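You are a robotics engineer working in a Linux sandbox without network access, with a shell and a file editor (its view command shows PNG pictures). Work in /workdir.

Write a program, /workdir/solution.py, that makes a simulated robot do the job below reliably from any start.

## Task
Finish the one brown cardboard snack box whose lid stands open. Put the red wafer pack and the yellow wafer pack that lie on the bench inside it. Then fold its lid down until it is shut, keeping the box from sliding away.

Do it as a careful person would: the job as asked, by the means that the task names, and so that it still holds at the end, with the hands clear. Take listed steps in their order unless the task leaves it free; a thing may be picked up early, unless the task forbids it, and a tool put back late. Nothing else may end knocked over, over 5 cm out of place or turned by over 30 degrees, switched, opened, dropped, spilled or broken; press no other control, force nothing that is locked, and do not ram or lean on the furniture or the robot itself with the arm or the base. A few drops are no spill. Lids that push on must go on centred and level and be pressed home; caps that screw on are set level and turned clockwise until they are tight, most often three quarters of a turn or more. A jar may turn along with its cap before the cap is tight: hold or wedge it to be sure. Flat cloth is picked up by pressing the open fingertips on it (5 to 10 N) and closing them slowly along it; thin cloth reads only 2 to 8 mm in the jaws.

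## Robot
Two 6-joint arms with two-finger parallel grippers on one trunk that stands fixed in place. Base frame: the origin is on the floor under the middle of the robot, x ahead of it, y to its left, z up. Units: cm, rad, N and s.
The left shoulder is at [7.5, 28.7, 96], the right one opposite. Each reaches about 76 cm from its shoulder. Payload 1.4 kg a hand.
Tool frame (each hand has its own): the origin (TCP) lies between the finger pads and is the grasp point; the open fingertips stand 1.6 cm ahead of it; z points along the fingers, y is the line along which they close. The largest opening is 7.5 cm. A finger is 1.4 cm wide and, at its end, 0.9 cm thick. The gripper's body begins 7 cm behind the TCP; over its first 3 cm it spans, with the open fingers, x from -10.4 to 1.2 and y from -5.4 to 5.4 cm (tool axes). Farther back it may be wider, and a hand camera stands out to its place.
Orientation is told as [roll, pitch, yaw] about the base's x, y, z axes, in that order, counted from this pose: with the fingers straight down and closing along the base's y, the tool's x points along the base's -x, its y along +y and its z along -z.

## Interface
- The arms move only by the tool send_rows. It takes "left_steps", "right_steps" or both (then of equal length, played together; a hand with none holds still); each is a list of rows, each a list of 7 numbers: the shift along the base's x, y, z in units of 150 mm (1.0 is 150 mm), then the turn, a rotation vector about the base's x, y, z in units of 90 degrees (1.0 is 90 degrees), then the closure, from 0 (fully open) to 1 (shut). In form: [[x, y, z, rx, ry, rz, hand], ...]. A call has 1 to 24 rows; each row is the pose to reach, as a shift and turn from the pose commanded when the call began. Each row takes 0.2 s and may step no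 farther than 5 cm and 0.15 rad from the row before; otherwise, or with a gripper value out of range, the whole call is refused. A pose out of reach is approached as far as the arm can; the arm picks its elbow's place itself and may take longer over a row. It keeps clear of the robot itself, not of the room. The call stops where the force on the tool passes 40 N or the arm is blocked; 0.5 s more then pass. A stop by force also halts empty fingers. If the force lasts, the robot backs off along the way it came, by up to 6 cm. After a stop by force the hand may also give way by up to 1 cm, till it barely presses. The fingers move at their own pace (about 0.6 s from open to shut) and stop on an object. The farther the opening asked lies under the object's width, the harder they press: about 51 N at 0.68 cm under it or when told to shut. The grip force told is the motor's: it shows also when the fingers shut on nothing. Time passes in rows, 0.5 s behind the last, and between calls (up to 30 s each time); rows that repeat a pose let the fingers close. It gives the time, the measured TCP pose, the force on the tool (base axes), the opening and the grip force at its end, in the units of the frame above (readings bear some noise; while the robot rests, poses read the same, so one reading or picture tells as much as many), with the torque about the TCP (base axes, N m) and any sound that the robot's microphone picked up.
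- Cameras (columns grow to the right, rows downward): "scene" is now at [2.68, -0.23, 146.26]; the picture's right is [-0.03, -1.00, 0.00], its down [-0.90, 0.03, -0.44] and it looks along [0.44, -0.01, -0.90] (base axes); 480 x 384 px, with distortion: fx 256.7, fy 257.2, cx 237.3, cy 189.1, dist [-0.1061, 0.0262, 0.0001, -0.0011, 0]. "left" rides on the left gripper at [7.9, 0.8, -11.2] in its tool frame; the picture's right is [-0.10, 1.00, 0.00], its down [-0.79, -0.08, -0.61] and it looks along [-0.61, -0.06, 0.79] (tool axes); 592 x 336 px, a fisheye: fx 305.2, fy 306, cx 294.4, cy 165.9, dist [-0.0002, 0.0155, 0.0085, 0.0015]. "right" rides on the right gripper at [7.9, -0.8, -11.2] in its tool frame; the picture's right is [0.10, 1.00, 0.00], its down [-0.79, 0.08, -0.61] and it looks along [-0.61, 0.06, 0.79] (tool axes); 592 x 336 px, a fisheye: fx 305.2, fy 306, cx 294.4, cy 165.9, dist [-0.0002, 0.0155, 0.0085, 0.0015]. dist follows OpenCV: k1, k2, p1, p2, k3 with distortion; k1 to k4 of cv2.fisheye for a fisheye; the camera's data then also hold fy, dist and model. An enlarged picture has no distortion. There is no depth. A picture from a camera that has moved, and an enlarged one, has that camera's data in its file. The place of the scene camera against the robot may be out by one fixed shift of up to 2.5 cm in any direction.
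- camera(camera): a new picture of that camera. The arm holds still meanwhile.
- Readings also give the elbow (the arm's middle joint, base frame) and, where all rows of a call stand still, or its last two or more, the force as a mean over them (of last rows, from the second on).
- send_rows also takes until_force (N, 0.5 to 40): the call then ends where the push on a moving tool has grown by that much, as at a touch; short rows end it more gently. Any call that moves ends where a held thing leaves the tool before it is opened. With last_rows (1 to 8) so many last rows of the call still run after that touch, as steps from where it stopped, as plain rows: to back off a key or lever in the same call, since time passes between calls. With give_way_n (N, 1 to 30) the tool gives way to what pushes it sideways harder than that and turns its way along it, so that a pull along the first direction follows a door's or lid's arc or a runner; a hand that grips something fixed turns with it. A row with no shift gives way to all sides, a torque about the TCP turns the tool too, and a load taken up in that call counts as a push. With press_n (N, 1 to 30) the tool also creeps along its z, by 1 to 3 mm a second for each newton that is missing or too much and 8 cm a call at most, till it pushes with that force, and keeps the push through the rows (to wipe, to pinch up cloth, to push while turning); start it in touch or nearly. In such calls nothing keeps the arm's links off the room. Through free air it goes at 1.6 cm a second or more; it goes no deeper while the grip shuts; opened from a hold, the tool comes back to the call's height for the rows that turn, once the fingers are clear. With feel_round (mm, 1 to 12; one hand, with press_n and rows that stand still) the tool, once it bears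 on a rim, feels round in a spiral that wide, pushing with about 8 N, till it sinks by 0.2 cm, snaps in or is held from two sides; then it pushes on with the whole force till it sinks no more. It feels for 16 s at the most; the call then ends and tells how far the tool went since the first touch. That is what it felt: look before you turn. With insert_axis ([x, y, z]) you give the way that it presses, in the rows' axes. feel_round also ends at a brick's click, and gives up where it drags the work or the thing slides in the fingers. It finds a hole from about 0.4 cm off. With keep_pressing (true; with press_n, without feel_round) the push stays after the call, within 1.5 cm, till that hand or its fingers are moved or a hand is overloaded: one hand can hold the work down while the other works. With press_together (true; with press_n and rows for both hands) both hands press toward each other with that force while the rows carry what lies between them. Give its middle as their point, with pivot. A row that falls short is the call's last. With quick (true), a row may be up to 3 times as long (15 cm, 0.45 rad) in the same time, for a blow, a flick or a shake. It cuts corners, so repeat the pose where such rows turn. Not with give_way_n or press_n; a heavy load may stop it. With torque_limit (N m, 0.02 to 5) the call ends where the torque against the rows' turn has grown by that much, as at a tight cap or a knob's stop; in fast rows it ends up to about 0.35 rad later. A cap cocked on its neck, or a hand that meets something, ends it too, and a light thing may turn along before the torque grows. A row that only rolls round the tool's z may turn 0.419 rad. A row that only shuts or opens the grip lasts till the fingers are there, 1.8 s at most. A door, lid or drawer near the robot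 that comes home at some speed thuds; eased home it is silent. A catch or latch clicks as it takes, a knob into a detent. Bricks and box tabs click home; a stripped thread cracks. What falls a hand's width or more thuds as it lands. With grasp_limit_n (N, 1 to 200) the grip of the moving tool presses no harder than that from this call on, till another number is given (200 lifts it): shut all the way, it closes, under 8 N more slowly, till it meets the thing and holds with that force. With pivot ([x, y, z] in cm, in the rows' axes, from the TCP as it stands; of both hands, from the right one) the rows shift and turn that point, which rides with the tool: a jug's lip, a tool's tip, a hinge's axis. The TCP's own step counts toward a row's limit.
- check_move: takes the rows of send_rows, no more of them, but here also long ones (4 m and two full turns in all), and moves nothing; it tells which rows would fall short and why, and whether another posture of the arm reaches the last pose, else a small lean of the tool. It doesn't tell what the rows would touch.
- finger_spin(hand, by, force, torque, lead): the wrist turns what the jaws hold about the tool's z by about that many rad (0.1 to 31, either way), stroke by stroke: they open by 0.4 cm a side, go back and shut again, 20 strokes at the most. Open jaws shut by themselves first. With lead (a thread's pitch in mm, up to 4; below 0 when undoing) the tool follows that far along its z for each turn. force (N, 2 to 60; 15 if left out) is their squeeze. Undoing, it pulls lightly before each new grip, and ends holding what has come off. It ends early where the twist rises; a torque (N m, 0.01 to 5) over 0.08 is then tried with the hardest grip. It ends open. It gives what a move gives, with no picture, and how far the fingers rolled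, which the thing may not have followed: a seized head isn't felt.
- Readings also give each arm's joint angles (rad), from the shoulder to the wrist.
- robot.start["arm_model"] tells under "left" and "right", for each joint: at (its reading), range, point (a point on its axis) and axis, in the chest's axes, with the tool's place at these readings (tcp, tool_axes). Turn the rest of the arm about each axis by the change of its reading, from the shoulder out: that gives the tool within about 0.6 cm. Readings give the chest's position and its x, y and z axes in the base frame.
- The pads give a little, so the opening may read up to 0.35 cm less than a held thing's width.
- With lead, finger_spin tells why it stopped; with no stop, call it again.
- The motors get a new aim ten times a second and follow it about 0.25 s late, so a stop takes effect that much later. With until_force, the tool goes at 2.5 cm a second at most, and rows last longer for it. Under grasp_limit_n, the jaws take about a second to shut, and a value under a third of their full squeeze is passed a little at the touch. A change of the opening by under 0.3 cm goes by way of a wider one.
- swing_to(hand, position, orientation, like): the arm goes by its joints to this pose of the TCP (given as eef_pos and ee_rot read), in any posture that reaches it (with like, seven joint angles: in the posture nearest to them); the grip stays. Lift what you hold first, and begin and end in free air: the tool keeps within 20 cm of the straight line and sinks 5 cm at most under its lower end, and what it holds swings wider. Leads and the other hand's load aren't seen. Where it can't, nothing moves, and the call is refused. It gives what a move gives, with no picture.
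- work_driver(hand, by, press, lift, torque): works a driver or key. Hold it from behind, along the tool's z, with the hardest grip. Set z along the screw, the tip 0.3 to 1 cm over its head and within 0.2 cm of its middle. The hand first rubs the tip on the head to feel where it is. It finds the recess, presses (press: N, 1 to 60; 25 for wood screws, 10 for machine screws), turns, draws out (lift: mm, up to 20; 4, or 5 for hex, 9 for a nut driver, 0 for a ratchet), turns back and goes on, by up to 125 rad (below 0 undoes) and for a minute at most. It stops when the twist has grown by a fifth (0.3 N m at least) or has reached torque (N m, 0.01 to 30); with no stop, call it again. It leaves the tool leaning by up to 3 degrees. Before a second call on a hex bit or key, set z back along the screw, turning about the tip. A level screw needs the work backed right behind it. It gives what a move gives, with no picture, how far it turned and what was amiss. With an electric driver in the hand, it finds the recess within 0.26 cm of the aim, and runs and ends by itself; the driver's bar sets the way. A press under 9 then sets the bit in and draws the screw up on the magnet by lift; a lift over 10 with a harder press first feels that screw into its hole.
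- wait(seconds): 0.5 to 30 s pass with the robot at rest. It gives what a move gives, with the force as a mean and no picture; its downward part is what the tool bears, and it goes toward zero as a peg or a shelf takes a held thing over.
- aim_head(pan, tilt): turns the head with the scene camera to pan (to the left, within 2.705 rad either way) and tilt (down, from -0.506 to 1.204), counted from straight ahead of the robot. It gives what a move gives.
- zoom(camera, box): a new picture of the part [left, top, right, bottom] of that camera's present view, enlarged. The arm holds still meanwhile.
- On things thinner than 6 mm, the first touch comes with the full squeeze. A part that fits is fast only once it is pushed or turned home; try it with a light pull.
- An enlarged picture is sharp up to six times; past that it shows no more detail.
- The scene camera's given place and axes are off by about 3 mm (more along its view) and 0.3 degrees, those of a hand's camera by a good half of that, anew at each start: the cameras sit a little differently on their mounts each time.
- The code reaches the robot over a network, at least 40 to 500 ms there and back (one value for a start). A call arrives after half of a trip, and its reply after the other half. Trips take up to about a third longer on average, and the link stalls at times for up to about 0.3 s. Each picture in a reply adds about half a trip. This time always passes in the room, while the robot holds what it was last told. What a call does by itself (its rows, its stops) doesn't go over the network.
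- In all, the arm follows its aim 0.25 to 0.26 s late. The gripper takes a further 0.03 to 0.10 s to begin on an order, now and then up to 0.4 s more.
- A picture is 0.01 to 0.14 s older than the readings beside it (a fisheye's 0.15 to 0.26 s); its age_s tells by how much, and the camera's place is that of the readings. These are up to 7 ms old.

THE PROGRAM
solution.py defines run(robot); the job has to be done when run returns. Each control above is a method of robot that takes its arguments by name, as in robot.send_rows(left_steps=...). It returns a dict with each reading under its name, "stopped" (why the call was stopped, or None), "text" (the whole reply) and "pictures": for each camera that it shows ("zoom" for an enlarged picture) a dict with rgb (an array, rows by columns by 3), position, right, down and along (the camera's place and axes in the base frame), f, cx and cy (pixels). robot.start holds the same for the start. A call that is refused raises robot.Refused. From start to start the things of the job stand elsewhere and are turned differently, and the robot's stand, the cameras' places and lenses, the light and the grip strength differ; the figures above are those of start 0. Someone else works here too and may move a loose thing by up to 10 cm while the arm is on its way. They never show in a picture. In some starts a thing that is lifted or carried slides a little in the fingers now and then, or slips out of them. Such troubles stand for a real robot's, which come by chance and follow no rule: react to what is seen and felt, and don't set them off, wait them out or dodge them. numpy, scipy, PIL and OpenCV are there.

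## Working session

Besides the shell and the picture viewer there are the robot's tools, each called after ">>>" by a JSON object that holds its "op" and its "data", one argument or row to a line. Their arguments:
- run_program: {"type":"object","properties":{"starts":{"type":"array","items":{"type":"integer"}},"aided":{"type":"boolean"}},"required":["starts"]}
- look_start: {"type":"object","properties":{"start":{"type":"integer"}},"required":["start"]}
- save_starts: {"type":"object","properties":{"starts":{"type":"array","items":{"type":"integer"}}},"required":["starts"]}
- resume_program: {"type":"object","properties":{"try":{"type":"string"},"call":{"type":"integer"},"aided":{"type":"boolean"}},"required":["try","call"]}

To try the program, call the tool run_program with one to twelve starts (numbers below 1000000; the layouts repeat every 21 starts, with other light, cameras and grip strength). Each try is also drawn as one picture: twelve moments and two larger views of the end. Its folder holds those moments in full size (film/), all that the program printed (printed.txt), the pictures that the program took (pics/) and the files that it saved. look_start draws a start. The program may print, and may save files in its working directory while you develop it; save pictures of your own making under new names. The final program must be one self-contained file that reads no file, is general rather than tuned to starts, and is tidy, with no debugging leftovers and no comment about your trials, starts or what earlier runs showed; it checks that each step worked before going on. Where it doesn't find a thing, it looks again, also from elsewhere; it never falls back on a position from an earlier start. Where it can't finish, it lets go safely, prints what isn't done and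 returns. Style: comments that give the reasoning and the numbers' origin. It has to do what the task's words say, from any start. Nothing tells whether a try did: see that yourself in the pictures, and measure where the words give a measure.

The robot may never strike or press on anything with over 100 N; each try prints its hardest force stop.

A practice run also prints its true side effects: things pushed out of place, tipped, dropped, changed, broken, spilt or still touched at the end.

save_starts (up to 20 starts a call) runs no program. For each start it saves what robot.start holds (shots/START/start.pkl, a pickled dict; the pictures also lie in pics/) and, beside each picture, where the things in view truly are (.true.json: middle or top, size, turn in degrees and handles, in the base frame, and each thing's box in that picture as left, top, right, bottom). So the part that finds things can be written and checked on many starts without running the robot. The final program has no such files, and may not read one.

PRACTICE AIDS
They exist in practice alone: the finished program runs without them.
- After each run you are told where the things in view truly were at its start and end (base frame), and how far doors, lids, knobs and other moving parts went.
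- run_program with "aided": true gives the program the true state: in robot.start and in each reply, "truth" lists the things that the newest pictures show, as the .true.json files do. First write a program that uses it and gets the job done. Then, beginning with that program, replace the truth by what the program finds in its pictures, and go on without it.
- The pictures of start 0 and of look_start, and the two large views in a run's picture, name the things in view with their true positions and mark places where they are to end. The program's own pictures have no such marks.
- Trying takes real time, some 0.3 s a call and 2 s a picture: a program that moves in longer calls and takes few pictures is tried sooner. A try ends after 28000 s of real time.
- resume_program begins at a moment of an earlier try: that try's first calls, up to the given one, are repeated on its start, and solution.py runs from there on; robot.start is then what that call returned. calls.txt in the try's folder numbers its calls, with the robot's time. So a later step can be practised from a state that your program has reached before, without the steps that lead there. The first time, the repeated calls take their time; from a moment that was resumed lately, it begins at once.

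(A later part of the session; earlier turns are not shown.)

View /tmp/m.png

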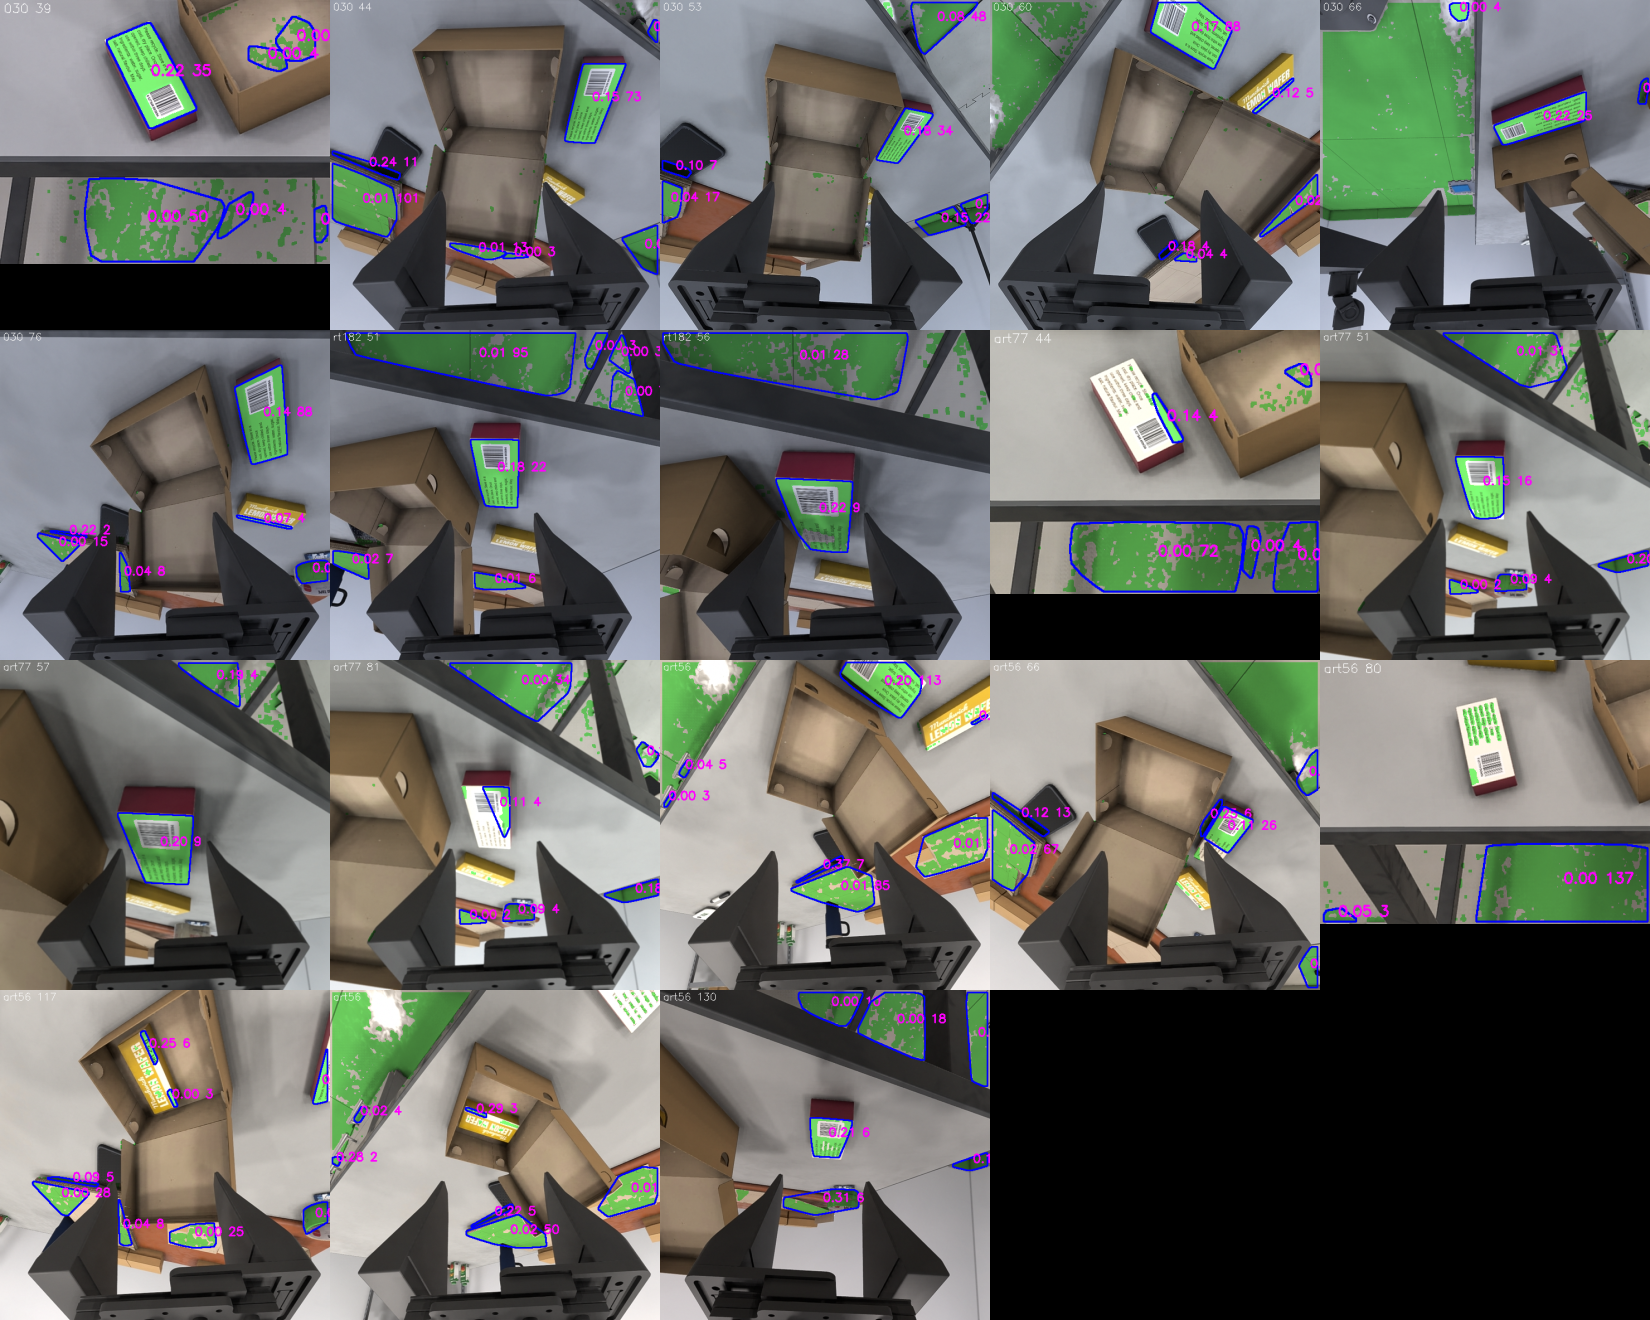

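```bash
cd /workdir; wc -l src/*.py; cat dev/t36.py; cat dev/t33.py; cat dev/scenarios.json
```

```text
   231 src/a_geometry.py
   496 src/b_vision.py
   605 src/c_planning.py
   615 src/d_job.py
  1947 total
from rp import *
def backs(view,cm):
    y=cv2.GaussianBlur(view.yellowness,(0,0),1.0); tone=view.tones[...,0]
    printed = cv2.morphologyEx(tone, cv2.MORPH_BLACKHAT, np.ones((int(0.5 * cm) | 1,) * 2)) > 0.1
    out=[]
    cream=view.free&(y>0.035)&(y<0.125)&(view.redness<0.15)
    cream=cv2.morphologyEx(cream.astype(np.uint8),cv2.MORPH_OPEN,np.ones((int(0.15*cm)+2,)*2))
    labels=cv2.connectedComponents(cream,connectivity=4)[1]; areas=np.bincount(labels.ravel())/cm**2
    for k in np.flatnonzero((areas>2)&(areas<150)):
        p=filled(labels==k); out.append((p,printed[p].mean(),areas[k]))
    return out,cream
ims=[]
for arg in sys.argv[1:]:
  run,nums,*only=arg.split(':'); nums=[int(x) for x in nums.split(',')]
  for d,name,n,meta,cam,free,a,r,T in records(run):
    if n not in nums or name not in('find_pack','find_held'): continue
    v,rgb=view_of(d,n,meta,cam,free); cm=v.f/(12 if name=='find_held' else 1.3*(v.camera.p[2]-a[1].pose.p[2]))
    B,cream=backs(v,cm); img=rgb.copy(); img[cream>0]=img[cream>0]*[0.5,1,0.5]
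    for p,s,A in B:
        cv2.drawContours(img,cv2.findContours(p.astype(np.uint8),0,1)[0],-1,(0,0,255),2); cv2.putText(img,f'{s:.2f} {A:.0f}',tuple(int(x) for x in np.argwhere(p).mean(0)[::-1]),0,0.7,(255,0,255),2)
    cv2.putText(img,f'{run[-5:]} {n}',(5,18),0,0.6,(255,255,255),1); ims.append(img)
sheet(ims,5,size=330)
from rp import *
ims=[]
for arg in sys.argv[1:]:
  run,nums,*only=arg.split(':'); nums=[int(x) for x in nums.split(',')]
  for d,name,n,meta,cam,free,a,r,T in records(run):
    if n not in nums or name not in('find_pack','find_held'): continue
    v,rgb=view_of(d,n,meta,cam,free); t=time.time(); new=getattr(sol,name)(v,*a); print(run,n,name,a[0],'old',fmt(r),'new',fmt(new),f'{time.time()-t:.1f}s')
    cm=v.f/(12 if name=='find_held' else 1.3*(v.camera.p[2]-a[1].pose.p[2])); img=rgb.copy(); img[~v.free]//=2
    for b in sol.pack_backs(v,cm): cv2.drawContours(img,cv2.findContours(b.astype(np.uint8),0,1)[0],-1,(0,0,255),2)
    if new: draw(img,v,PACK_SHAPE,new.pose,(0,255,0))
    cv2.putText(img,f'{run} {n} {new and round(new.score,2)}',(5,18),0,0.6,(255,255,255),1); ims.append(img)
sheet(ims,4,size=400)
[]
```

```bash
cd /workdir; cat src/a_geometry.py
```

```text
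"""Put the red and the yellow wafer pack into the open snack box and fold its lid shut.

The head camera finds the things on the bench.  Its place is uncertain by 2.5 cm and the hands
lie some degrees off their readings, so each hand measures a thing again with its own camera
just before it works on it.  Both fit the edges of a model of the box or pack to the picture.
The bench lies near the end of the arms' reach, so hand poses are searched for, with a model of
the arm and the hand, rather than fixed.  Units: cm, rad, N.
"""
import copy
import functools
import itertools
from collections import Counter, namedtuple

import cv2
import numpy as np
from scipy.ndimage import maximum_filter
from scipy.sparse.csgraph import dijkstra
from scipy.spatial import ConvexHull
from scipy.spatial.transform import Rotation

# ------------------------------------------------------------------------------- geometry

X, Y, Z = np.eye(3)
DOWN = np.diag([-1.0, 1.0, -1.0])        # the tool's axes at roll = pitch = yaw = 0
SIDE = {"left": 1.0, "right": -1.0}
OTHER = {"left": "right", "right": "left"}
rad = np.radians

# A place and the matrix whose columns are the axes there; both may be stacks of many.
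Pose = namedtuple("Pose", "p R")


def unit(v):
    return v / np.linalg.norm(v, axis=-1, keepdims=True)


def rot(vector):
    return Rotation.from_rotvec(vector).as_matrix()


def turn(axis, angles):
    """Turns about a unit axis by an array of angles, by Rodrigues' formula."""
    cross, angles = np.cross(np.eye(3), axis), np.asarray(angles)[..., None, None]
    return np.eye(3) + np.sin(angles) * cross + (1 - np.cos(angles)) * (cross @ cross)


def rotvec(R):
    return Rotation.from_matrix(R).as_rotvec()


def apply(R, v):
    return (R @ np.asarray(v, float)[..., None])[..., 0]


def compose(a, b):
    """The pose b, which is told in the frame a, in the frame that a is told in."""
    return Pose(a.p + apply(a.R, b.p), a.R @ b.R)


def invert(a):
    back = np.swapaxes(a.R, -1, -2)
    return Pose(-apply(back, a.p), back)


def shifted(pose, by):
    return Pose(pose.p + by, pose.R)


def take(poses, index):
    return Pose(poses.p[index], poses.R[index])


def stack(poses):
    return Pose(np.array([a.p for a in poses]), np.array([a.R for a in poses]))


def to_world(pose, points):
    """Points (n, 3) of a frame in the world; of a stack of N frames, (N, n, 3)."""
    return points @ np.swapaxes(pose.R, -1, -2) + pose.p[..., None, :]


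def to_local(pose, points):
    return (points - pose.p) @ pose.R


def yaw_of(R):
    return np.arctan2(R[1, 0], R[0, 0])


def grid(*values):
    """All combinations of the values, as one flat array for each."""
    return [a.ravel() for a in np.meshgrid(*values, indexing="ij")]


# ------------------------------------------------------------------------------ the things

# The box's frame: origin under the middle of its floor, x along the hinge, y toward the hinge.
# Its measures come from fitting this model to enlarged pictures of it.
BOX_X, BOX_Y, BOX_H = 6.87, 5.8, 6.42    # half length, half width and height, outside
ROOM_X, ROOM_Y = 6.45, 5.5               # half length and half width, inside
FLOOR = 0.1                              # thickness of the card
HINGE = np.array([0.0, 5.87, 6.59])
LID_X, LID_LENGTH, FLAP = 7.02, 11.72, 2.97
LID_OPEN = rad(117.4)                    # where the open lid rests by its own weight
COLOURS = ("red", "yellow")
PACK = np.array([4.6, 2.0, 1.0])         # half sizes of a wafer pack
STRIPE = -1.1                            # where its label turns white, across its width

Box = namedtuple("Box", "pose lid")
Block = namedtuple("Block", "pose half")


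def lid_frame(angle):
    """In the box's frame: x along the hinge, -y toward the lid's free edge, z out of its top."""
    return Pose(HINGE, turn(X, -angle))


def corners(half):
    return np.array(list(itertools.product((-1, 1), repeat=3))) * half


def lying(pack):
    """A pack as a block with its x along the pack's length and its z most nearly upward."""
    up = 1 + np.abs(pack.R[2, 1:]).argmax()
    x, z = pack.R[:, 0], pack.R[:, up] * np.sign(pack.R[2, up])
    return Block(Pose(pack.p, np.column_stack([x, np.cross(z, x), z])), PACK[[0, 3 - up, up]])


def outside(*excess):
    """Signed distance to a block from how far a point exceeds its half size along each axis."""
    return (np.sqrt(sum(np.maximum(e, 0) ** 2 for e in excess))
            + np.minimum(np.maximum.reduce(excess), 0))


def block_distance(block, points):
    return outside(*np.moveaxis(np.abs(to_local(block.pose, points)) - block.half, -1, 0))


def wall_distance(box, points):
    x, y, z = np.moveaxis(np.abs(to_local(box.pose, points)), -1, 0)
    ring = np.maximum(outside(x - BOX_X, y - BOX_Y), np.minimum(ROOM_X - x, ROOM_Y - y))
    return outside(ring, z - BOX_H)


def lid_distance(box, points):
    x, y, z = np.moveaxis(to_local(compose(box.pose, lid_frame(box.lid)), points), -1, 0)
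    solid = outside(np.abs(x) - LID_X, np.abs(y + LID_LENGTH / 2) - LID_LENGTH / 2,
                    np.abs(z + FLAP / 2) - FLAP / 2)
    hollow = np.minimum.reduce([LID_X - np.abs(x), y + LID_LENGTH, -z]) - 2 * FLOOR
    return np.maximum(solid, hollow)


# ------------------------------------------------------------------------------- the robot

# Link lengths and joint ranges, from robot.start["arm_model"] (both arms are built alike).
BASE = np.array([6.0, 30.0, 96.0])       # on the left arm's first axis, at shoulder height
SHOULDER, UPPER_ARM, FOREARM = 2.0, 26.4, np.array([24.5, 6.0])
WRIST_LINK = 7.4
WRIST = np.array([-4.4, 0.0, -16.63])    # where the last two axes meet, in the tool's frame
LOWEST = np.array([-2.583, -1.536, 0.035, -1.536, 0.035, -2.059])
HIGHEST = np.array([3.019, 2.059, 3.054, 1.536, 3.107, 2.059])
FULL_OPENING = 7.5
TIP = np.array([0.0, 0.0, 1.6])
CAMERA = np.array([7.9, 0.0, -11.2])     # near enough for aiming it; pictures tell their own pose

# A finger is a triangular wedge.  Rows, measured in side views of the hand: z, least x, greatest
# x, thickness.
FINGER = np.array([[-6.8, -9.6, 0.7, 2.3], [-5.9, -9.6, 0.7, 2.3], [-4.6, -7.8, 0.7, 2.3],
                   [-3.4, -5.8, 0.7, 1.9], [-1.75, -3.7, 0.7, 1.35], [0.2, -1.9, 0.65, 0.85],
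                   [1.6, -0.5, 0.6, 0.5]])
# Balls (x, y, z, radius) that cover the rest of the hand, from the same views.
PALM = np.array(
    [(x, y, -8.0, 1.5) for x in np.linspace(-8.9, -0.3, 6) for y in np.linspace(-3.8, 3.8, 5)]
    + [(-4.4, 0, -11, 3.3), (-4.4, 0, -14, 3.3), (-8.3, 0, -10, 1.8)]      # motor
    + [(x, 0, -12.7, 1.0) for x in np.arange(0.5, 7, 1.2)]                 # camera's stalk
    + [(8.5, 0, -12, 2.2)])                                                # camera


@functools.lru_cache(64)
def finger_points(width, step=0.8):
    """Points about a step apart on the outer faces and along the edges of both fingers."""
    points = []
    for z in np.arange(FINGER[-1, 0], FINGER[0, 0], -step):
        low, high, thick = (np.interp(z, FINGER[:, 0], FINGER[:, k]) for k in (1, 2, 3))
        points += [(x, width / 2 + thick, z) for x in np.linspace(low, high, 2 + int((high - low) / step))]
        points += [(x, width / 2 + t, z) for x in (low, high) for t in np.arange(0, thick - step / 4, step)]
    points = np.array(points)
    return np.concatenate([points, points * [1, -1, 1]])


def joints_for(side, pose):
    """Joint angles for tool poses (elbow up), and the cm that the arm could stretch farther.

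    A pose that is too far is drawn in till the elbow keeps 0.2 rad: straighter, the arm wobbles.
    """
    wrist = pose.p + apply(pose.R, WRIST) - BASE * [1, SIDE[side], 1]
    heading = np.arctan2(wrist[..., 1], wrist[..., 0])
    R = turn(Z, -heading) @ pose.R                     # the arm now lies in the x-z plane
    pitch = np.arctan2(-R[..., 0, 2], -R[..., 2, 2])
    lean = np.arcsin(np.clip(R[..., 1, 2], -1, 1))
    rest = turn(X, -lean) @ turn(Y, -pitch) @ R @ DOWN
    roll = np.arctan2(rest[..., 1, 0], rest[..., 0, 0])
    out = np.hypot(wrist[..., 0], wrist[..., 1]) - SHOULDER + WRIST_LINK * np.sin(pitch)
    up = wrist[..., 2] + WRIST_LINK * np.cos(pitch)
    span, fore = np.hypot(out, up), np.hypot(*FOREARM)
    bend = np.arccos(np.clip((span**2 - UPPER_ARM**2 - fore**2) / (2 * UPPER_ARM * fore), -1, np.cos(0.2)))
    shoulder = np.arctan2(out, up) - np.arctan2(fore * np.sin(bend), UPPER_ARM + fore * np.cos(bend))
    elbow = bend + np.arctan2(FOREARM[1], FOREARM[0])
    s = SIDE[side]
    q = np.stack([-s * heading, shoulder, elbow, pitch - shoulder - elbow + np.pi,
                  np.pi / 2 + s * lean, s * roll], -1)
    return q, UPPER_ARM + fore - span


def arm_at(side, q):
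    """For joint angles: the tool's pose, and balls (centres, radii) that cover the arm."""
    s = SIDE[side]
    q = np.moveaxis(q, -1, 0)
    R = turn(Z, -s * q[0])
    shoulder = BASE * [1, s, 1] + apply(R, SHOULDER * X)
    R = R @ turn(Y, q[1])
    elbow = shoulder + apply(R, UPPER_ARM * Z)
    R = R @ turn(Y, q[2] - np.pi / 2)
    knuckle = elbow + apply(R, [FOREARM[0], 0, FOREARM[1]])
    R = R @ turn(Y, q[3] - np.pi / 2)
    wrist, outward = knuckle - apply(R, WRIST_LINK * Z), R[..., 0]
    R = R @ turn(X, s * (q[4] - np.pi / 2)) @ turn(Z, s * q[5]) @ DOWN
    # The wrist's second motor, 3.8 cm in radius, stands 9.7 cm out along its axis.
    balls = [wrist, wrist + 5 * outward, wrist + 7.5 * outward, (wrist + knuckle) / 2 + 2 * outward]
    balls += [knuckle + t * (elbow - knuckle) for t in np.linspace(0, 1, 6)]
    return Pose(wrist - apply(R, WRIST), R), np.stack(balls, -2), np.full(len(balls), 4.3)
```

```bash
cd /workdir; cat src/b_vision.py
```

```text
# ---------------------------------------------------------------------------------- vision

# Where things are sought: the stretch of bench that the arms can work on.
WORK_LOW, WORK_HIGH = np.array([32.0, -54.0]), np.array([78.0, 44.0])
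BENCH_GUESS = 72.0       # only starts the search; the box's size in the picture tells the height
GOOD_FIT = 0.47          # share of a model's edges found: right fits reach 0.6, wrong ones 0.4
LIKELY_PACK, SURE_PACK = 0.6, 0.95       # scores of a pack's fit: right ones reach 1.0 in a clear view

Shape = namedtuple("Shape", "faces points tangents")
Fit = namedtuple("Fit", "score count pose")


def block_faces(half):
    """The faces at -x, +x, -y, +y, -z and +z, with their corners anticlockwise from outside."""
    return corners(half)[[[0, 1, 3, 2], [4, 6, 7, 5], [0, 4, 5, 1], [2, 3, 7, 6], [0, 2, 6, 4], [1, 5, 7, 3]]]


def shape_of(faces, lines=(), step=0.5):
    """Faces, and points every so many cm along their edges and along further lines."""
    edges = {tuple(sorted((tuple(face[k - 1]), tuple(face[k])))) for face in faces for k in range(4)}
    points, tangents = [], []
    for a, b in np.array(sorted(edges) + list(lines)):
        count = int(np.linalg.norm(b - a) / step)
        points.append(a + np.outer((np.arange(count) + 0.5) / count, b - a))
        tangents.append(np.tile(unit(b - a), (count, 1)))
    return Shape(faces, np.concatenate(points), np.concatenate(tangents))


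def lid_faces(angle):
    """The lid's top, its front flap and its two side flaps."""
    half = np.array([LID_X, LID_LENGTH / 2, FLAP / 2])
    return to_world(lid_frame(angle), block_faces(half)[[0, 1, 2, 5]] - half * [0, 1, 1])


def box_shape(lid):
    tray = block_faces(np.array([BOX_X, BOX_Y, BOX_H / 2]))[:5] + BOX_H / 2 * Z
    return shape_of(np.concatenate([tray, lid_faces(lid)]))


def face_patches(faces, step):
    """The middles of small patches that tile the faces, and their normals times their areas."""
    middles, normals = [], []
    for corner, a, _, b in faces:
        counts = [max(2, round(np.linalg.norm(end - corner) / step)) for end in (a, b)]
        s, t = grid(*[(np.arange(n) + 0.5) / n for n in counts])
        middles.append(corner + np.outer(s, a - corner) + np.outer(t, b - corner))
        normals.append(np.tile(np.cross(a - corner, b - corner) / len(s), (len(s), 1)))
    return np.concatenate(middles), np.concatenate(normals)


PACK_SHAPE = shape_of(block_faces(PACK), [[(s * PACK[0], STRIPE, PACK[2]) for s in (-1, 1)]], 0.3)
PACK_PATCHES = face_patches(PACK_SHAPE.faces, 0.5)
SHAKES = np.random.default_rng(0).normal(size=(10, 6))
WALL_POINTS = face_patches(box_shape(0).faces[:4], 1.0)[0] * [ROOM_X / BOX_X, ROOM_Y / BOX_Y, 1]


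def hidden(eye, points, faces):
    """Which of the points lie behind one of the faces."""
    corner, a, b = faces[:, 0], faces[:, 1] - faces[:, 0], faces[:, 3] - faces[:, 0]
    normals, rays = np.cross(a, b), points - eye
    t = ((corner - eye) * normals).sum(1) / (rays @ normals.T + 1e-9)
    hits = eye + t[..., None] * rays[:, None] - corner
    within = [np.abs((hits * e).sum(-1) / (e * e).sum(-1) - 0.5) < 0.5 for e in (a, b)]
    nearer = (t > 0) & ((1 - t) * np.linalg.norm(rays, axis=1)[:, None] > 0.02)
    return (nearer & within[0] & within[1]).any(1)


def camera_of(picture):
    axes = np.column_stack([picture[name] for name in ("right", "down", "along")])
    return Pose(np.asarray(picture["position"], float), rot(rotvec(axes)))


class View:
    """An enlarged (so undistorted) picture, taken by a camera with the given pose in the room."""

    def __init__(self, picture, camera):
        self.camera, self.f = camera, picture["f"]
        self.centre = np.array([picture["cx"], picture["cy"]])
        # Logarithms make contrast and colour independent of the light; the 12 tames dark grain.
        logs = np.log(cv2.GaussianBlur(picture["rgb"].astype(np.float32), (0, 0), 0.9) + 12)
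        hues = logs[..., :2] - logs[..., 1:]
        grey = hues[np.linalg.norm(hues, axis=2) < 0.15]       # the bench tells the colour cast
        self.redness, self.yellowness = np.moveaxis(hues - (np.median(grey, 0) if len(grey) else 0), 2, 0)
        self.tones = np.dstack([logs.mean(2), 1.5 * self.redness, 1.5 * self.yellowness])
        self.free = np.pad(np.ones(np.subtract(logs.shape[:2], 8), bool), 4)
        self.depth = np.full(self.free.shape, np.inf, np.float32)      # how far each pixel sees

    def project(self, points):
        local = to_local(self.camera, points)
        return self.centre + self.f * local[..., :2] / np.maximum(local[..., 2:], 0.5)

    def on_level(self, pixel, height):
        ray = self.camera.R @ np.append((pixel - self.centre) / self.f, 1)
        return self.camera.p + ray * (height - self.camera.p[2]) / min(ray[2], -1e-3)

    def index(self, pixels):
        """Rows and columns; pixels outside the picture fall on its border, which is never free."""
        columns, rows = np.moveaxis(np.rint(pixels).astype(int), -1, 0)
        return rows.clip(0, self.free.shape[0] - 1), columns.clip(0, self.free.shape[1] - 1)

    def without(self, solids):
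        """The view less what some convex solids, each given by its corners, cover."""
        covered = np.zeros(self.free.shape, np.uint8)
        for solid in solids:
            if to_local(self.camera, solid)[:, 2].max() > 0.5:
                cv2.fillConvexPoly(covered, cv2.convexHull(np.rint(self.project(solid)).astype(np.int32)), 1)
        view = copy.copy(self)
        view.free = self.free & (cv2.dilate(covered, np.ones((7, 7), np.uint8)) == 0)
        return view

    def behind(self, faces):
        """The view with some faces, 3 pixels wider for the doubt in their place, hiding what is beyond."""
        rows, columns = np.indices(self.free.shape)
        rays = np.dstack([(np.dstack([columns, rows]) - self.centre) / self.f, np.ones(rows.shape)])
        view = copy.copy(self)
        for face in faces:
            local = to_local(self.camera, face)
            normal = np.cross(local[1] - local[0], local[3] - local[0])
            depth = (local[0] @ normal / (rays @ normal + 1e-9)).clip(local[:, 2].min(), local[:, 2].max())
            view.depth = np.where(self.without([face]).free, view.depth, np.minimum(view.depth, depth + 0.5))
        return view

    def shows(self, points):
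        index, depth = self.index(self.project(points)), to_local(self.camera, points)[..., 2]
        return self.free[index] & (depth > 2) & (depth < self.depth[index])

    def coloured(self, colour):
        """The limits lie between the (redness, yellowness) measured on the red pack (1.0, -0.3), the
        yellow one (0.2, 1.0), the orange mat (0.5, 0.5) and card (0.12 to 0.25, 0.16 to 0.45).  Print
        and glare pale a pack toward (0, 0); pale pixels count where they join strong ones."""
        r, y = self.redness, self.yellowness
        if colour == "card":
            return self.free & (r > 0.04) & (r < 0.37) & (y > 0.06) & (y < 0.65)
        pale, strong = {"red": ((r > 0.17) & (y < 0.3 * r) & (y < 0.1), r > 0.35),
                        "yellow": ((y > 0.2) & (r > -0.1) & (r < 0.4 * np.minimum(y, 1)), y > 0.5 + r)}[colour]
        labels = cv2.connectedComponents((self.free & pale).astype(np.uint8), connectivity=4)[1]
        return np.isin(labels, labels[self.free & pale & strong])

    def edge_maps(self):
        """For each of eight directions, how clear an edge across it runs near each pixel."""
        dx, dy = cv2.Sobel(self.tones, -1, 1, 0) / 8, cv2.Sobel(self.tones, -1, 0, 1) / 8
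        maps = []
        for c, s in ((np.cos(a), np.sin(a)) for a in np.arange(8) * np.pi / 8):
            slope = np.linalg.norm(dx * c + dy * s, axis=2) - np.linalg.norm(dy * c - dx * s, axis=2)
            strength = edge_strength(slope).astype(np.float32)
            maps.append(cv2.GaussianBlur(cv2.dilate(strength, np.ones((3, 3))), (0, 0), 2.0))
        return np.dstack(maps)

    def edges_in_sight(self, shape, pose):
        """The model's edge points that the picture can show, their pixels and normals there."""
        points = to_world(pose, shape.points)
        pixels = self.project(points)
        along = unit(self.project(points + 0.05 * shape.tangents @ pose.R.T) - pixels + 1e-9)
        seen = self.shows(points) & ~hidden(to_local(pose, self.camera.p), shape.points, shape.faces)
        return points[seen], pixels[seen], (along[:, ::-1] * [-1, 1])[seen]

    def edge_scores(self, shape, pose, shifts):
        """How well the model's edges lie on edges of the picture after each of some small shifts."""
        points, _, normals = self.edges_in_sight(shape, pose)
        direction = np.rint(np.arctan2(normals[:, 1], normals[:, 0]) * 8 / np.pi).astype(int) % 8
        index = self.index(self.project(points + shifts[:, None]))
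        return (self.edge_maps[(*index, direction)] * self.free[index]).sum(1) / max(len(points), 20)

    def nearest_edges(self, pixels, normals, reach):
        """How many pixels along each normal the likeliest edge lies, and its strength."""
        steps = np.arange(-reach - 1.5, reach + 1.6, 0.5)
        spots = (pixels[:, None, None] + steps[:, None, None] * normals[:, None, None]
                 + np.linspace(-3, 3, 5)[:, None] * (normals[:, ::-1] * [1, -1])[:, None, None])
        tones = cv2.remap(self.tones, spots.reshape(len(pixels), -1, 2).astype(np.float32), None,
                          cv2.INTER_LINEAR, borderMode=cv2.BORDER_REPLICATE).reshape(*spots.shape[:3], 3)
        # A true edge has the same slope on five neighbouring normals; grain and print have not.
        slopes = tones[:, 2:] - tones[:, :-2]
        mean = slopes.mean(2)
        slope = (np.linalg.norm(mean, axis=-1)
                 - 0.5 * np.linalg.norm(slopes - mean[:, :, None], axis=-1).mean(2))
        before, here, after = slope[:, :-2], slope[:, 1:-1], slope[:, 2:]
        strength = edge_strength(here) * ((here >= after) & (here > before))
        offset = steps[2:-2] + np.clip(0.25 * (after - before) / np.maximum(2 * here - after - before, 1e-6),
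                                       -0.25, 0.25)
        best = np.arange(len(pixels)), (strength * np.exp(-0.5 * (offset / reach) ** 2)).argmax(1)
        return offset[best], strength[best]


def edge_strength(slope):
    """From 0 to 1; half at 2.5 % a pixel, the faint step between two faces of card."""
    slope = np.maximum(slope, 0)
    return slope / (slope + 0.025)


def fit_edges(view, shape, pose, spread, reaches, expected=None, pivot=None):
    """Move a model until its edges lie on those of the picture, sought ever fewer pixels away.

    spread: how far its shifts and its turns (about the pivot) are thought to stray from expected.
    """
    expected = expected or pose
    pivot = to_local(expected, expected.p if pivot is None else pivot)
    doubt = np.diag(np.asarray(spread, float) ** -2)
    for reach in reaches:
        points, pixels, normals = view.edges_in_sight(shape, pose)
        if len(points) < 20:
            return Fit(0.0, len(points), pose)
        offsets, strength = view.nearest_edges(pixels, normals, reach)
        centre = to_world(pose, pivot)[0]
        by_shift = np.column_stack([((view.project(points + 0.01 * e) - pixels) * normals).sum(1) / 0.01
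                                    for e in (X, Y, Z)])
        rates = np.hstack([by_shift, np.cross(points - centre, by_shift)])
        strayed = np.append(centre - to_world(expected, pivot)[0], rotvec(pose.R @ expected.R.T))
        step = np.zeros(6)
        for _ in range(4):                              # least squares that discount outliers
            weights = (strength / (1 + ((offsets - rates @ step) / (0.35 * reach)) ** 2) / (0.5 * reach)) ** 2
            step = np.linalg.solve((rates.T * weights) @ rates + doubt,
                                   (rates.T * weights) @ offsets - doubt @ strayed)
        R = rot(step[3:]) @ pose.R
        pose = Pose(centre + step[:3] - R @ pivot, R)
    return Fit(np.mean(strength * np.exp(-0.5 * (offsets - rates @ step) ** 2)), len(points), pose)


def best_fit(fits):
    """A fit to few edge points is discounted: they are easily matched by chance."""
    return max(fits, key=lambda fit: fit.score * fit.count / (fit.count + 30))


def fit_nearby(view, shape, expected, span, spread, pivot=None):
    """Fit a model that may lie up to span cm across the line of sight from where it is expected, and
    half as far along it.  A fit draws in from 1 cm and 0.04 rad off, which spaces the first guesses."""
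    ray = expected.p + 5 * Z - view.camera.p
    across = unit(np.cross(ray, view.camera.R[:, 1]))
    steps = np.linspace(-span, span, min(33, 1 + 2 * int(span * view.f / np.linalg.norm(ray) / 3 + 1)))
    a, b = grid(steps, steps)
    shifts = np.outer(a, across) + np.outer(b, np.cross(unit(ray), across))
    twists = [t for t in itertools.product((0, -0.055, 0.055), repeat=3) if np.count_nonzero(t) in (0, 2)]
    guesses = []
    for depth, twist in itertools.product(np.arange(-(span // 3), span // 3 + 1), twists if spread[3] > 0.04 else twists[:1]):
        pose = Pose(expected.p + 2 * depth * unit(ray), rot(twist) @ expected.R)
        scores = view.edge_scores(shape, pose, shifts).reshape(len(steps), -1)
        peaks = np.flatnonzero(scores >= maximum_filter(scores, 5))
        guesses += [(scores.flat[k], shifted(pose, shifts[k])) for k in peaks]
    guesses.sort(key=lambda guess: -guess[0])
    return best_fit([fit_edges(view, shape, pose, spread, (16, 12, 10, 7, 5, 3, 3, 2, 2), expected, pivot)
                     for _, pose in guesses[:int(2 * span)]])


# How a thing may stray as the head camera sees it: it stands level, and the camera's axes are good
# to 0.3 degrees.  The bench's height is open until the box is found.
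BOX_SPREAD = (3, 3, 5, 0.006, 0.006, 0.2)


def search_box(view, lid, bench):
    """The likeliest pose of a box with its lid at this angle, anywhere on the bench, or None."""
    shape, card = box_shape(lid), view.coloured("card") | view.coloured("red") | view.coloured("yellow")
    skin = face_patches(shape.faces, 3.0)[0]

    def on_card(poses):
        return card[view.index(view.project(to_world(poses, skin)))].mean(-1)

    x, y = grid(*[np.arange(low, high) for low, high in zip(WORK_LOW, WORK_HIGH)])
    places = np.column_stack([x, y, 0 * x + bench])
    places = places[card[view.index(view.project(places + BOX_H / 2 * Z))]]
    guesses = []
    for R in turn(Z, rad(np.arange(0, 360, 10))):
        # Other card lies about too, so the edges decide among the places that are all on card.
        # Within 8 cm the same edges are in sight.
        fitting = places[on_card(Pose(places, R)) > 0.85]
        for cell in np.unique(fitting // 8, axis=0):
            near = fitting[(fitting // 8 == cell).all(1)]
            scores = view.edge_scores(shape, Pose(near[0], R), near - near[0]) + on_card(Pose(near, R))
            guesses.append((scores.max(), Pose(near[scores.argmax()], R)))
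    guesses.sort(key=lambda guess: -guess[0])
    fits = [fit_edges(view, shape, pose, BOX_SPREAD, (6, 4, 3, 2, 2)) for _, pose in guesses[:12]]
    return max(fits, key=lambda fit: fit.score * np.sqrt(fit.count) * on_card(fit.pose) ** 2, default=None)


def measure_lid(view, box):
    """The lid's angle at which the box's edges match best.

    Each edge point counts for an angle if it is found and against it if not.  The more of the box an
    arm hides, the clearer the evidence must be for any angle far from the known one.
    """
    def support(angle):
        _, pixels, normals = view.edges_in_sight(box_shape(angle), box.pose)
        offsets, strength = view.nearest_edges(pixels, normals, 3) if len(pixels) else np.zeros((2, 0))
        return np.sum(strength * np.exp(-0.5 * (offsets / 1.8) ** 2) - 0.3) - doubt * min(1, 4 * abs(angle - box.lid))

    doubt = 10 + 0.15 * np.sum(~view.shows(to_world(box.pose, box_shape(box.lid).points)))
    rough = max([box.lid, *rad(np.arange(0, 170, 3))], key=support)
    return max(rough + rad(np.arange(-2, 2.1, 0.5)), key=support)


def grown(mask, pixels):
    return cv2.distanceTransform((~mask).astype(np.uint8), cv2.DIST_L2, 3) <= pixels


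def filled(mask):
    hull = cv2.convexHull(cv2.findNonZero(mask.astype(np.uint8)))
    return cv2.fillConvexPoly(np.zeros(mask.shape, np.uint8), hull, 1) > 0


def steepness(tones):
    return np.linalg.norm(np.dstack(np.gradient(tones, axis=(0, 1))), axis=2)


def pack_backs(view, cm):
    """Masks of what may be the back of a pack that has fallen on its face.  Its cream is too like the
    bench and the card to tell, but it is an even patch of which a fifth is fine dark print."""
    wiped = cv2.morphologyEx(view.tones, cv2.MORPH_CLOSE, np.ones((int(0.7 * cm) | 1,) * 2))
    printed = (wiped - view.tones)[..., 0] > 0.12
    even = view.free & (steepness(wiped) < 0.015) & (np.hypot(view.redness, view.yellowness) < 0.22)
    labels = cv2.connectedComponents(even.astype(np.uint8), connectivity=4)[1]
    areas = np.bincount(labels[even]) / cm**2
    patches = [filled(labels == k) for k in np.flatnonzero((areas > 6) & (areas < 150))]
    return [grown(patch, 3) for patch in patches if 0.1 < printed[patch].mean() < 0.5 and not grown(~patch, cm).all()]


def pack_blobs(view, colour, distance, expected=None):
    """Masks of the patches of a pack's colour, largest first, with its white print filled in.  Then
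    come backs with their sides, if those have that colour or the pack is expected there."""
    cm = view.f / distance
    mask = cv2.morphologyEx(view.coloured(colour).astype(np.uint8), cv2.MORPH_OPEN, np.ones((2, 2))) > 0
    labels = cv2.connectedComponents(grown(mask, 0.8 * cm).astype(np.uint8))[1] * mask
    areas = np.bincount(labels.ravel())[1:]
    blobs = [labels == 1 + k for k in np.argsort(-areas)[:6] if areas[k] > 1.5 * cm**2]
    blobs += [back | mask & grown(back, 2.2 * cm) for back in pack_backs(view, cm)
              if (mask & grown(back, 0.4 * cm)).any() or expected and back[view.index(view.project(expected.p))]]
    return [filled(blob) & view.free for blob in blobs]


def overlap(view, blob, poses):
    """For poses of a pack: the area that its picture shares with the blob, over that of both.

    The white stripe need not show the colour, nor need a face seen more than 60 degrees off its
    normal, where the wrapper mirrors the room.
    """
    middles, normals = PACK_PATCHES
    points = to_world(poses, middles)
    rays = view.camera.p - points
    facing = (rays * (normals @ np.swapaxes(poses.R, -1, -2))).sum(-1)
    depth = np.maximum(to_local(view.camera, points)[..., 2], 2)
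    inside = blob[view.index(view.project(points))]
    pale = (middles[:, 1] < STRIPE) & (normals[:, 2] != 0)
    pale = pale | (facing < 0.5 * np.linalg.norm(rays, axis=-1) * np.linalg.norm(normals, axis=-1))
    areas = np.maximum(facing, 0) * view.f**2 / depth**3 * view.shows(points) * (inside | ~pale)
    shared = np.minimum((areas * inside).sum(-1), blob.sum())
    return shared / (areas.sum(-1) + blob.sum() - shared)


def match_outline(view, blob, poses_of, rows, steps):
    """The pose that covers the blob best, by a pattern search from the best of some rows of numbers."""
    pattern = np.array(list(itertools.product(*[(0, -step, step) if step else (0,) for step in steps])))
    pattern = pattern[np.count_nonzero(pattern, axis=1) <= 2]
    row, halved = rows[overlap(view, blob, poses_of(rows)).argmax()], 0
    for _ in range(25):
        best = overlap(view, blob, poses_of(row + pattern / 2**halved)).argmax()
        row, halved = row + pattern[best] / 2**halved, halved + (best == 0)
        if halved == 4:
            break
    return take(poses_of(row[None]), 0)


def fit_pack(view, blob, pose, spread):
    """Fit a pack's edges, sought up to 3 mm away.  The score also counts its outline's overlap.

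    Seams and print run beside the edges, so a doubtful fit is tried again from poses round it.
    """
    def fit_from(start):
        fit = fit_edges(view, PACK_SHAPE, start, spread, (reach, reach, 0.7 * reach, 4, 3, 2, 2))
        return fit._replace(score=overlap(view, blob, stack([fit.pose]))[0] * (0.5 + 0.75 * fit.score))

    reach = max(6.0, 0.3 * view.f / np.linalg.norm(pose.p - view.camera.p))
    best = fit_from(pose)
    for step in SHAKES * np.minimum(spread, (0.3, 0.3, 0.3, 0.05, 0.05, 0.05)):
        if 0.65 < best.score < SURE_PACK:
            best = max(best, fit_from(Pose(best.pose.p + step[:3], rot(step[3:]) @ best.pose.R)),
                       key=lambda fit: fit.score)
    return best


def blobs_on_bench(view, colour, bench, expected=None):
    """The patches of a pack's colour that lie where things are sought, each with its place."""
    found = []
    for blob in pack_blobs(view, colour, 1.3 * (view.camera.p[2] - bench), expected):
        middle = view.on_level(np.argwhere(blob).mean(0)[::-1], bench + 1.5)
        if (WORK_LOW < middle[:2]).all() and (middle[:2] < WORK_HIGH).all():
            found.append((blob, middle))
    return found


def resting(rows):
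    """Poses of a pack from rows of x, y, the height of its lowest corner, yaw, pitch and roll."""
    R = turn(Z, rows[:, 3]) @ turn(Y, rows[:, 4]) @ turn(X, rows[:, 5])
    return Pose(rows[:, :3] + np.outer(np.abs(R[:, 2]) @ PACK, Z), R)


# How a pack may lie: its pitch and roll in degrees, the doubt in them in rad, and what the score
# pays for the oddness.  Flat and on edge come first, then leaning on something, then on end.
ATTITUDES = [(0, 0, 0, 0), (0, 90, 0, 0.05), (0, 0, 0.1, 0.05), (0, 45, 0.1, 0.08), (0, -45, 0.1, 0.08),
             (40, 0, 0.1, 0.08), (-40, 0, 0.1, 0.08), (85, 0, 0.1, 0.08)]


def likeliest(fits):
    """The best of some fits, taken only up to the first that is sure; None if even that is poor."""
    best = None
    for fit in fits:
        if fit.score > (best.score if best else LIKELY_PACK):
            best = fit
            if fit.score > SURE_PACK:
                break
    return best


def find_pack(view, colour, box, heights=(0,), rise=0.15, tilt=0.01, known=None):
    """The fit of a pack that rests at one of some heights over the bench, or None.

    rise and tilt: how far it may seem to stray from that, by the doubt in the camera's pose.
    """
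    blobs = blobs_on_bench(view, colour, box.pose.p[2], known)
    view = view.behind(to_world(box.pose, box_shape(box.lid).faces[[0, 1, 2, 3, 5, 6, 7, 8]]))
    view.free = view.free & ~view.coloured(COLOURS[colour == COLOURS[0]])     # it may lie under the other

    def attempt(attitude, blob, middle, height, yaws):
        pitch, roll, doubt, oddness = attitude
        rows = np.column_stack(grid(middle[0] + [-2, 0, 2], middle[1] + [-2, 0, 2], [box.pose.p[2] + height],
                                    yaws, [rad(pitch)], [rad(roll)]))
        pose = match_outline(view, blob, resting, rows, (1, 1, 0, 0.13, 2 * doubt, 2 * doubt))
        fit = fit_pack(view, blob, pose, (1, 1, rise, tilt + doubt, tilt + doubt, 0.1))
        through = -block_distance(Block(fit.pose, PACK), to_world(box.pose, WALL_POINTS)).min()
        return fit._replace(score=fit.score - oddness - 0.4 * max(through - 0.3, 0))    # no wall cuts a pack

    # Each way of lying is tried with the stripe on either side.
    halves = np.split(rad(np.arange(0, 360, 15)), 2)
    unmoved = (fit_pack(view, blob, known, (1, 1, rise, tilt, tilt, 0.1)) for blob, _ in blobs if known)
    sought = (max((attempt(attitude, *blob, height, yaws) for yaws in halves), key=lambda fit: fit.score)
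              for attitude in ATTITUDES for blob in blobs for height in heights)
    return likeliest(itertools.chain(unmoved, sought))


def find_held(view, colour, expected):
    """The fit of the pack between the jaws, or None; view and poses are in the tool's frame.

    There a pack can only slide and swing along the jaws' faces, and roll a little about its length.
    Its outline tells little of the swing, so that is tried in small steps.
    """
    def poses_of(rows):
        return Pose(expected.p + rows[:, :3], turn(Y, rows[:, 3]) @ expected.R @ turn(X, rows[:, 4]))

    def fits(blob):
        spread = (0.5, 0.15, 0.5, 0.08, 0.1, 0.08)
        yield fit_pack(view, blob, expected, spread)
        for swing in sorted(range(-70, 71, 7), key=abs):
            rows = np.column_stack(grid(np.arange(-4, 4.1), [0], np.arange(-2, 3.1), [rad(swing)], [0]))
            fit = fit_pack(view, blob, match_outline(view, blob, poses_of, rows, (0.5, 0, 0.5, 0, 0.08)), spread)
            yield fit._replace(score=fit.score - 0.06)          # in doubt, it has not slid

    blobs = pack_blobs(view, colour, 12.0, expected)
    return likeliest(fits(max(blobs, key=lambda blob: overlap(view, blob, stack([expected]))[0]))) if blobs else None


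def hand_solids(tool, width):
    """Convex pieces of the fingers and the palm, which stand in the hand camera's picture."""
    solids = []
    for s in (-1, 1):
        rings = [[(x, s * (width / 2 + t), z) for x in (low, high) for t in (0, thick)]
                 for z, low, high, thick in FINGER]
        solids += [a + b for a, b in zip(rings, rings[1:])]
    solids.append(list(itertools.product((-9.6, 0.9), (-5, 5), (-5.7, -8.5))))
    return to_world(tool, np.array(solids))


class Surface:
    """The bench top as a view of it shows it.

    spots: places with 8 cm of plain grey all round, which is room for a pack and the fingers.
    """

    def __init__(self, view, box, packs):
        def bare(places, radius):
            disc = np.concatenate([r * ring for r in range(radius + 1)])
            return places[bench[view.index(view.project(places[:, None] + disc))].all(1)]

        slope = steepness(cv2.GaussianBlur(view.tones, (0, 0), 1.0))
        plain = view.free & (slope < 0.02) & (np.hypot(view.redness, view.yellowness) < 0.08)
        labels = cv2.connectedComponents(plain.astype(np.uint8), connectivity=4)[1]
        ring = turn(Z, rad(np.arange(0, 360, 10)))[..., 0]
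        # Beside and beyond the box there is surely bench; before it there may be the floor.
        seeds = box.pose.p + np.multiply.outer((13, 22), ring[ring[:, 0] > 0])
        bench = plain & np.isin(labels, labels[view.index(view.project(seeds))])
        places = np.column_stack(grid(*[np.arange(*span, 1.25) for span in zip(WORK_LOW, WORK_HIGH)], box.pose.p[2:]))
        self.spots = bare(places, 8)[::3]
        known = np.vstack([bare(places, 1), box.pose.p + BOX_Y * ring, *(pack.p for pack in packs)])
        self.edges = ConvexHull(known[:, :2]).equations

    def inside(self, points):
        """How far points lie within the outline of all the bench that was seen."""
        return -(points[..., :2] @ self.edges[:, :2].T + self.edges[:, 2]).max(-1)
```

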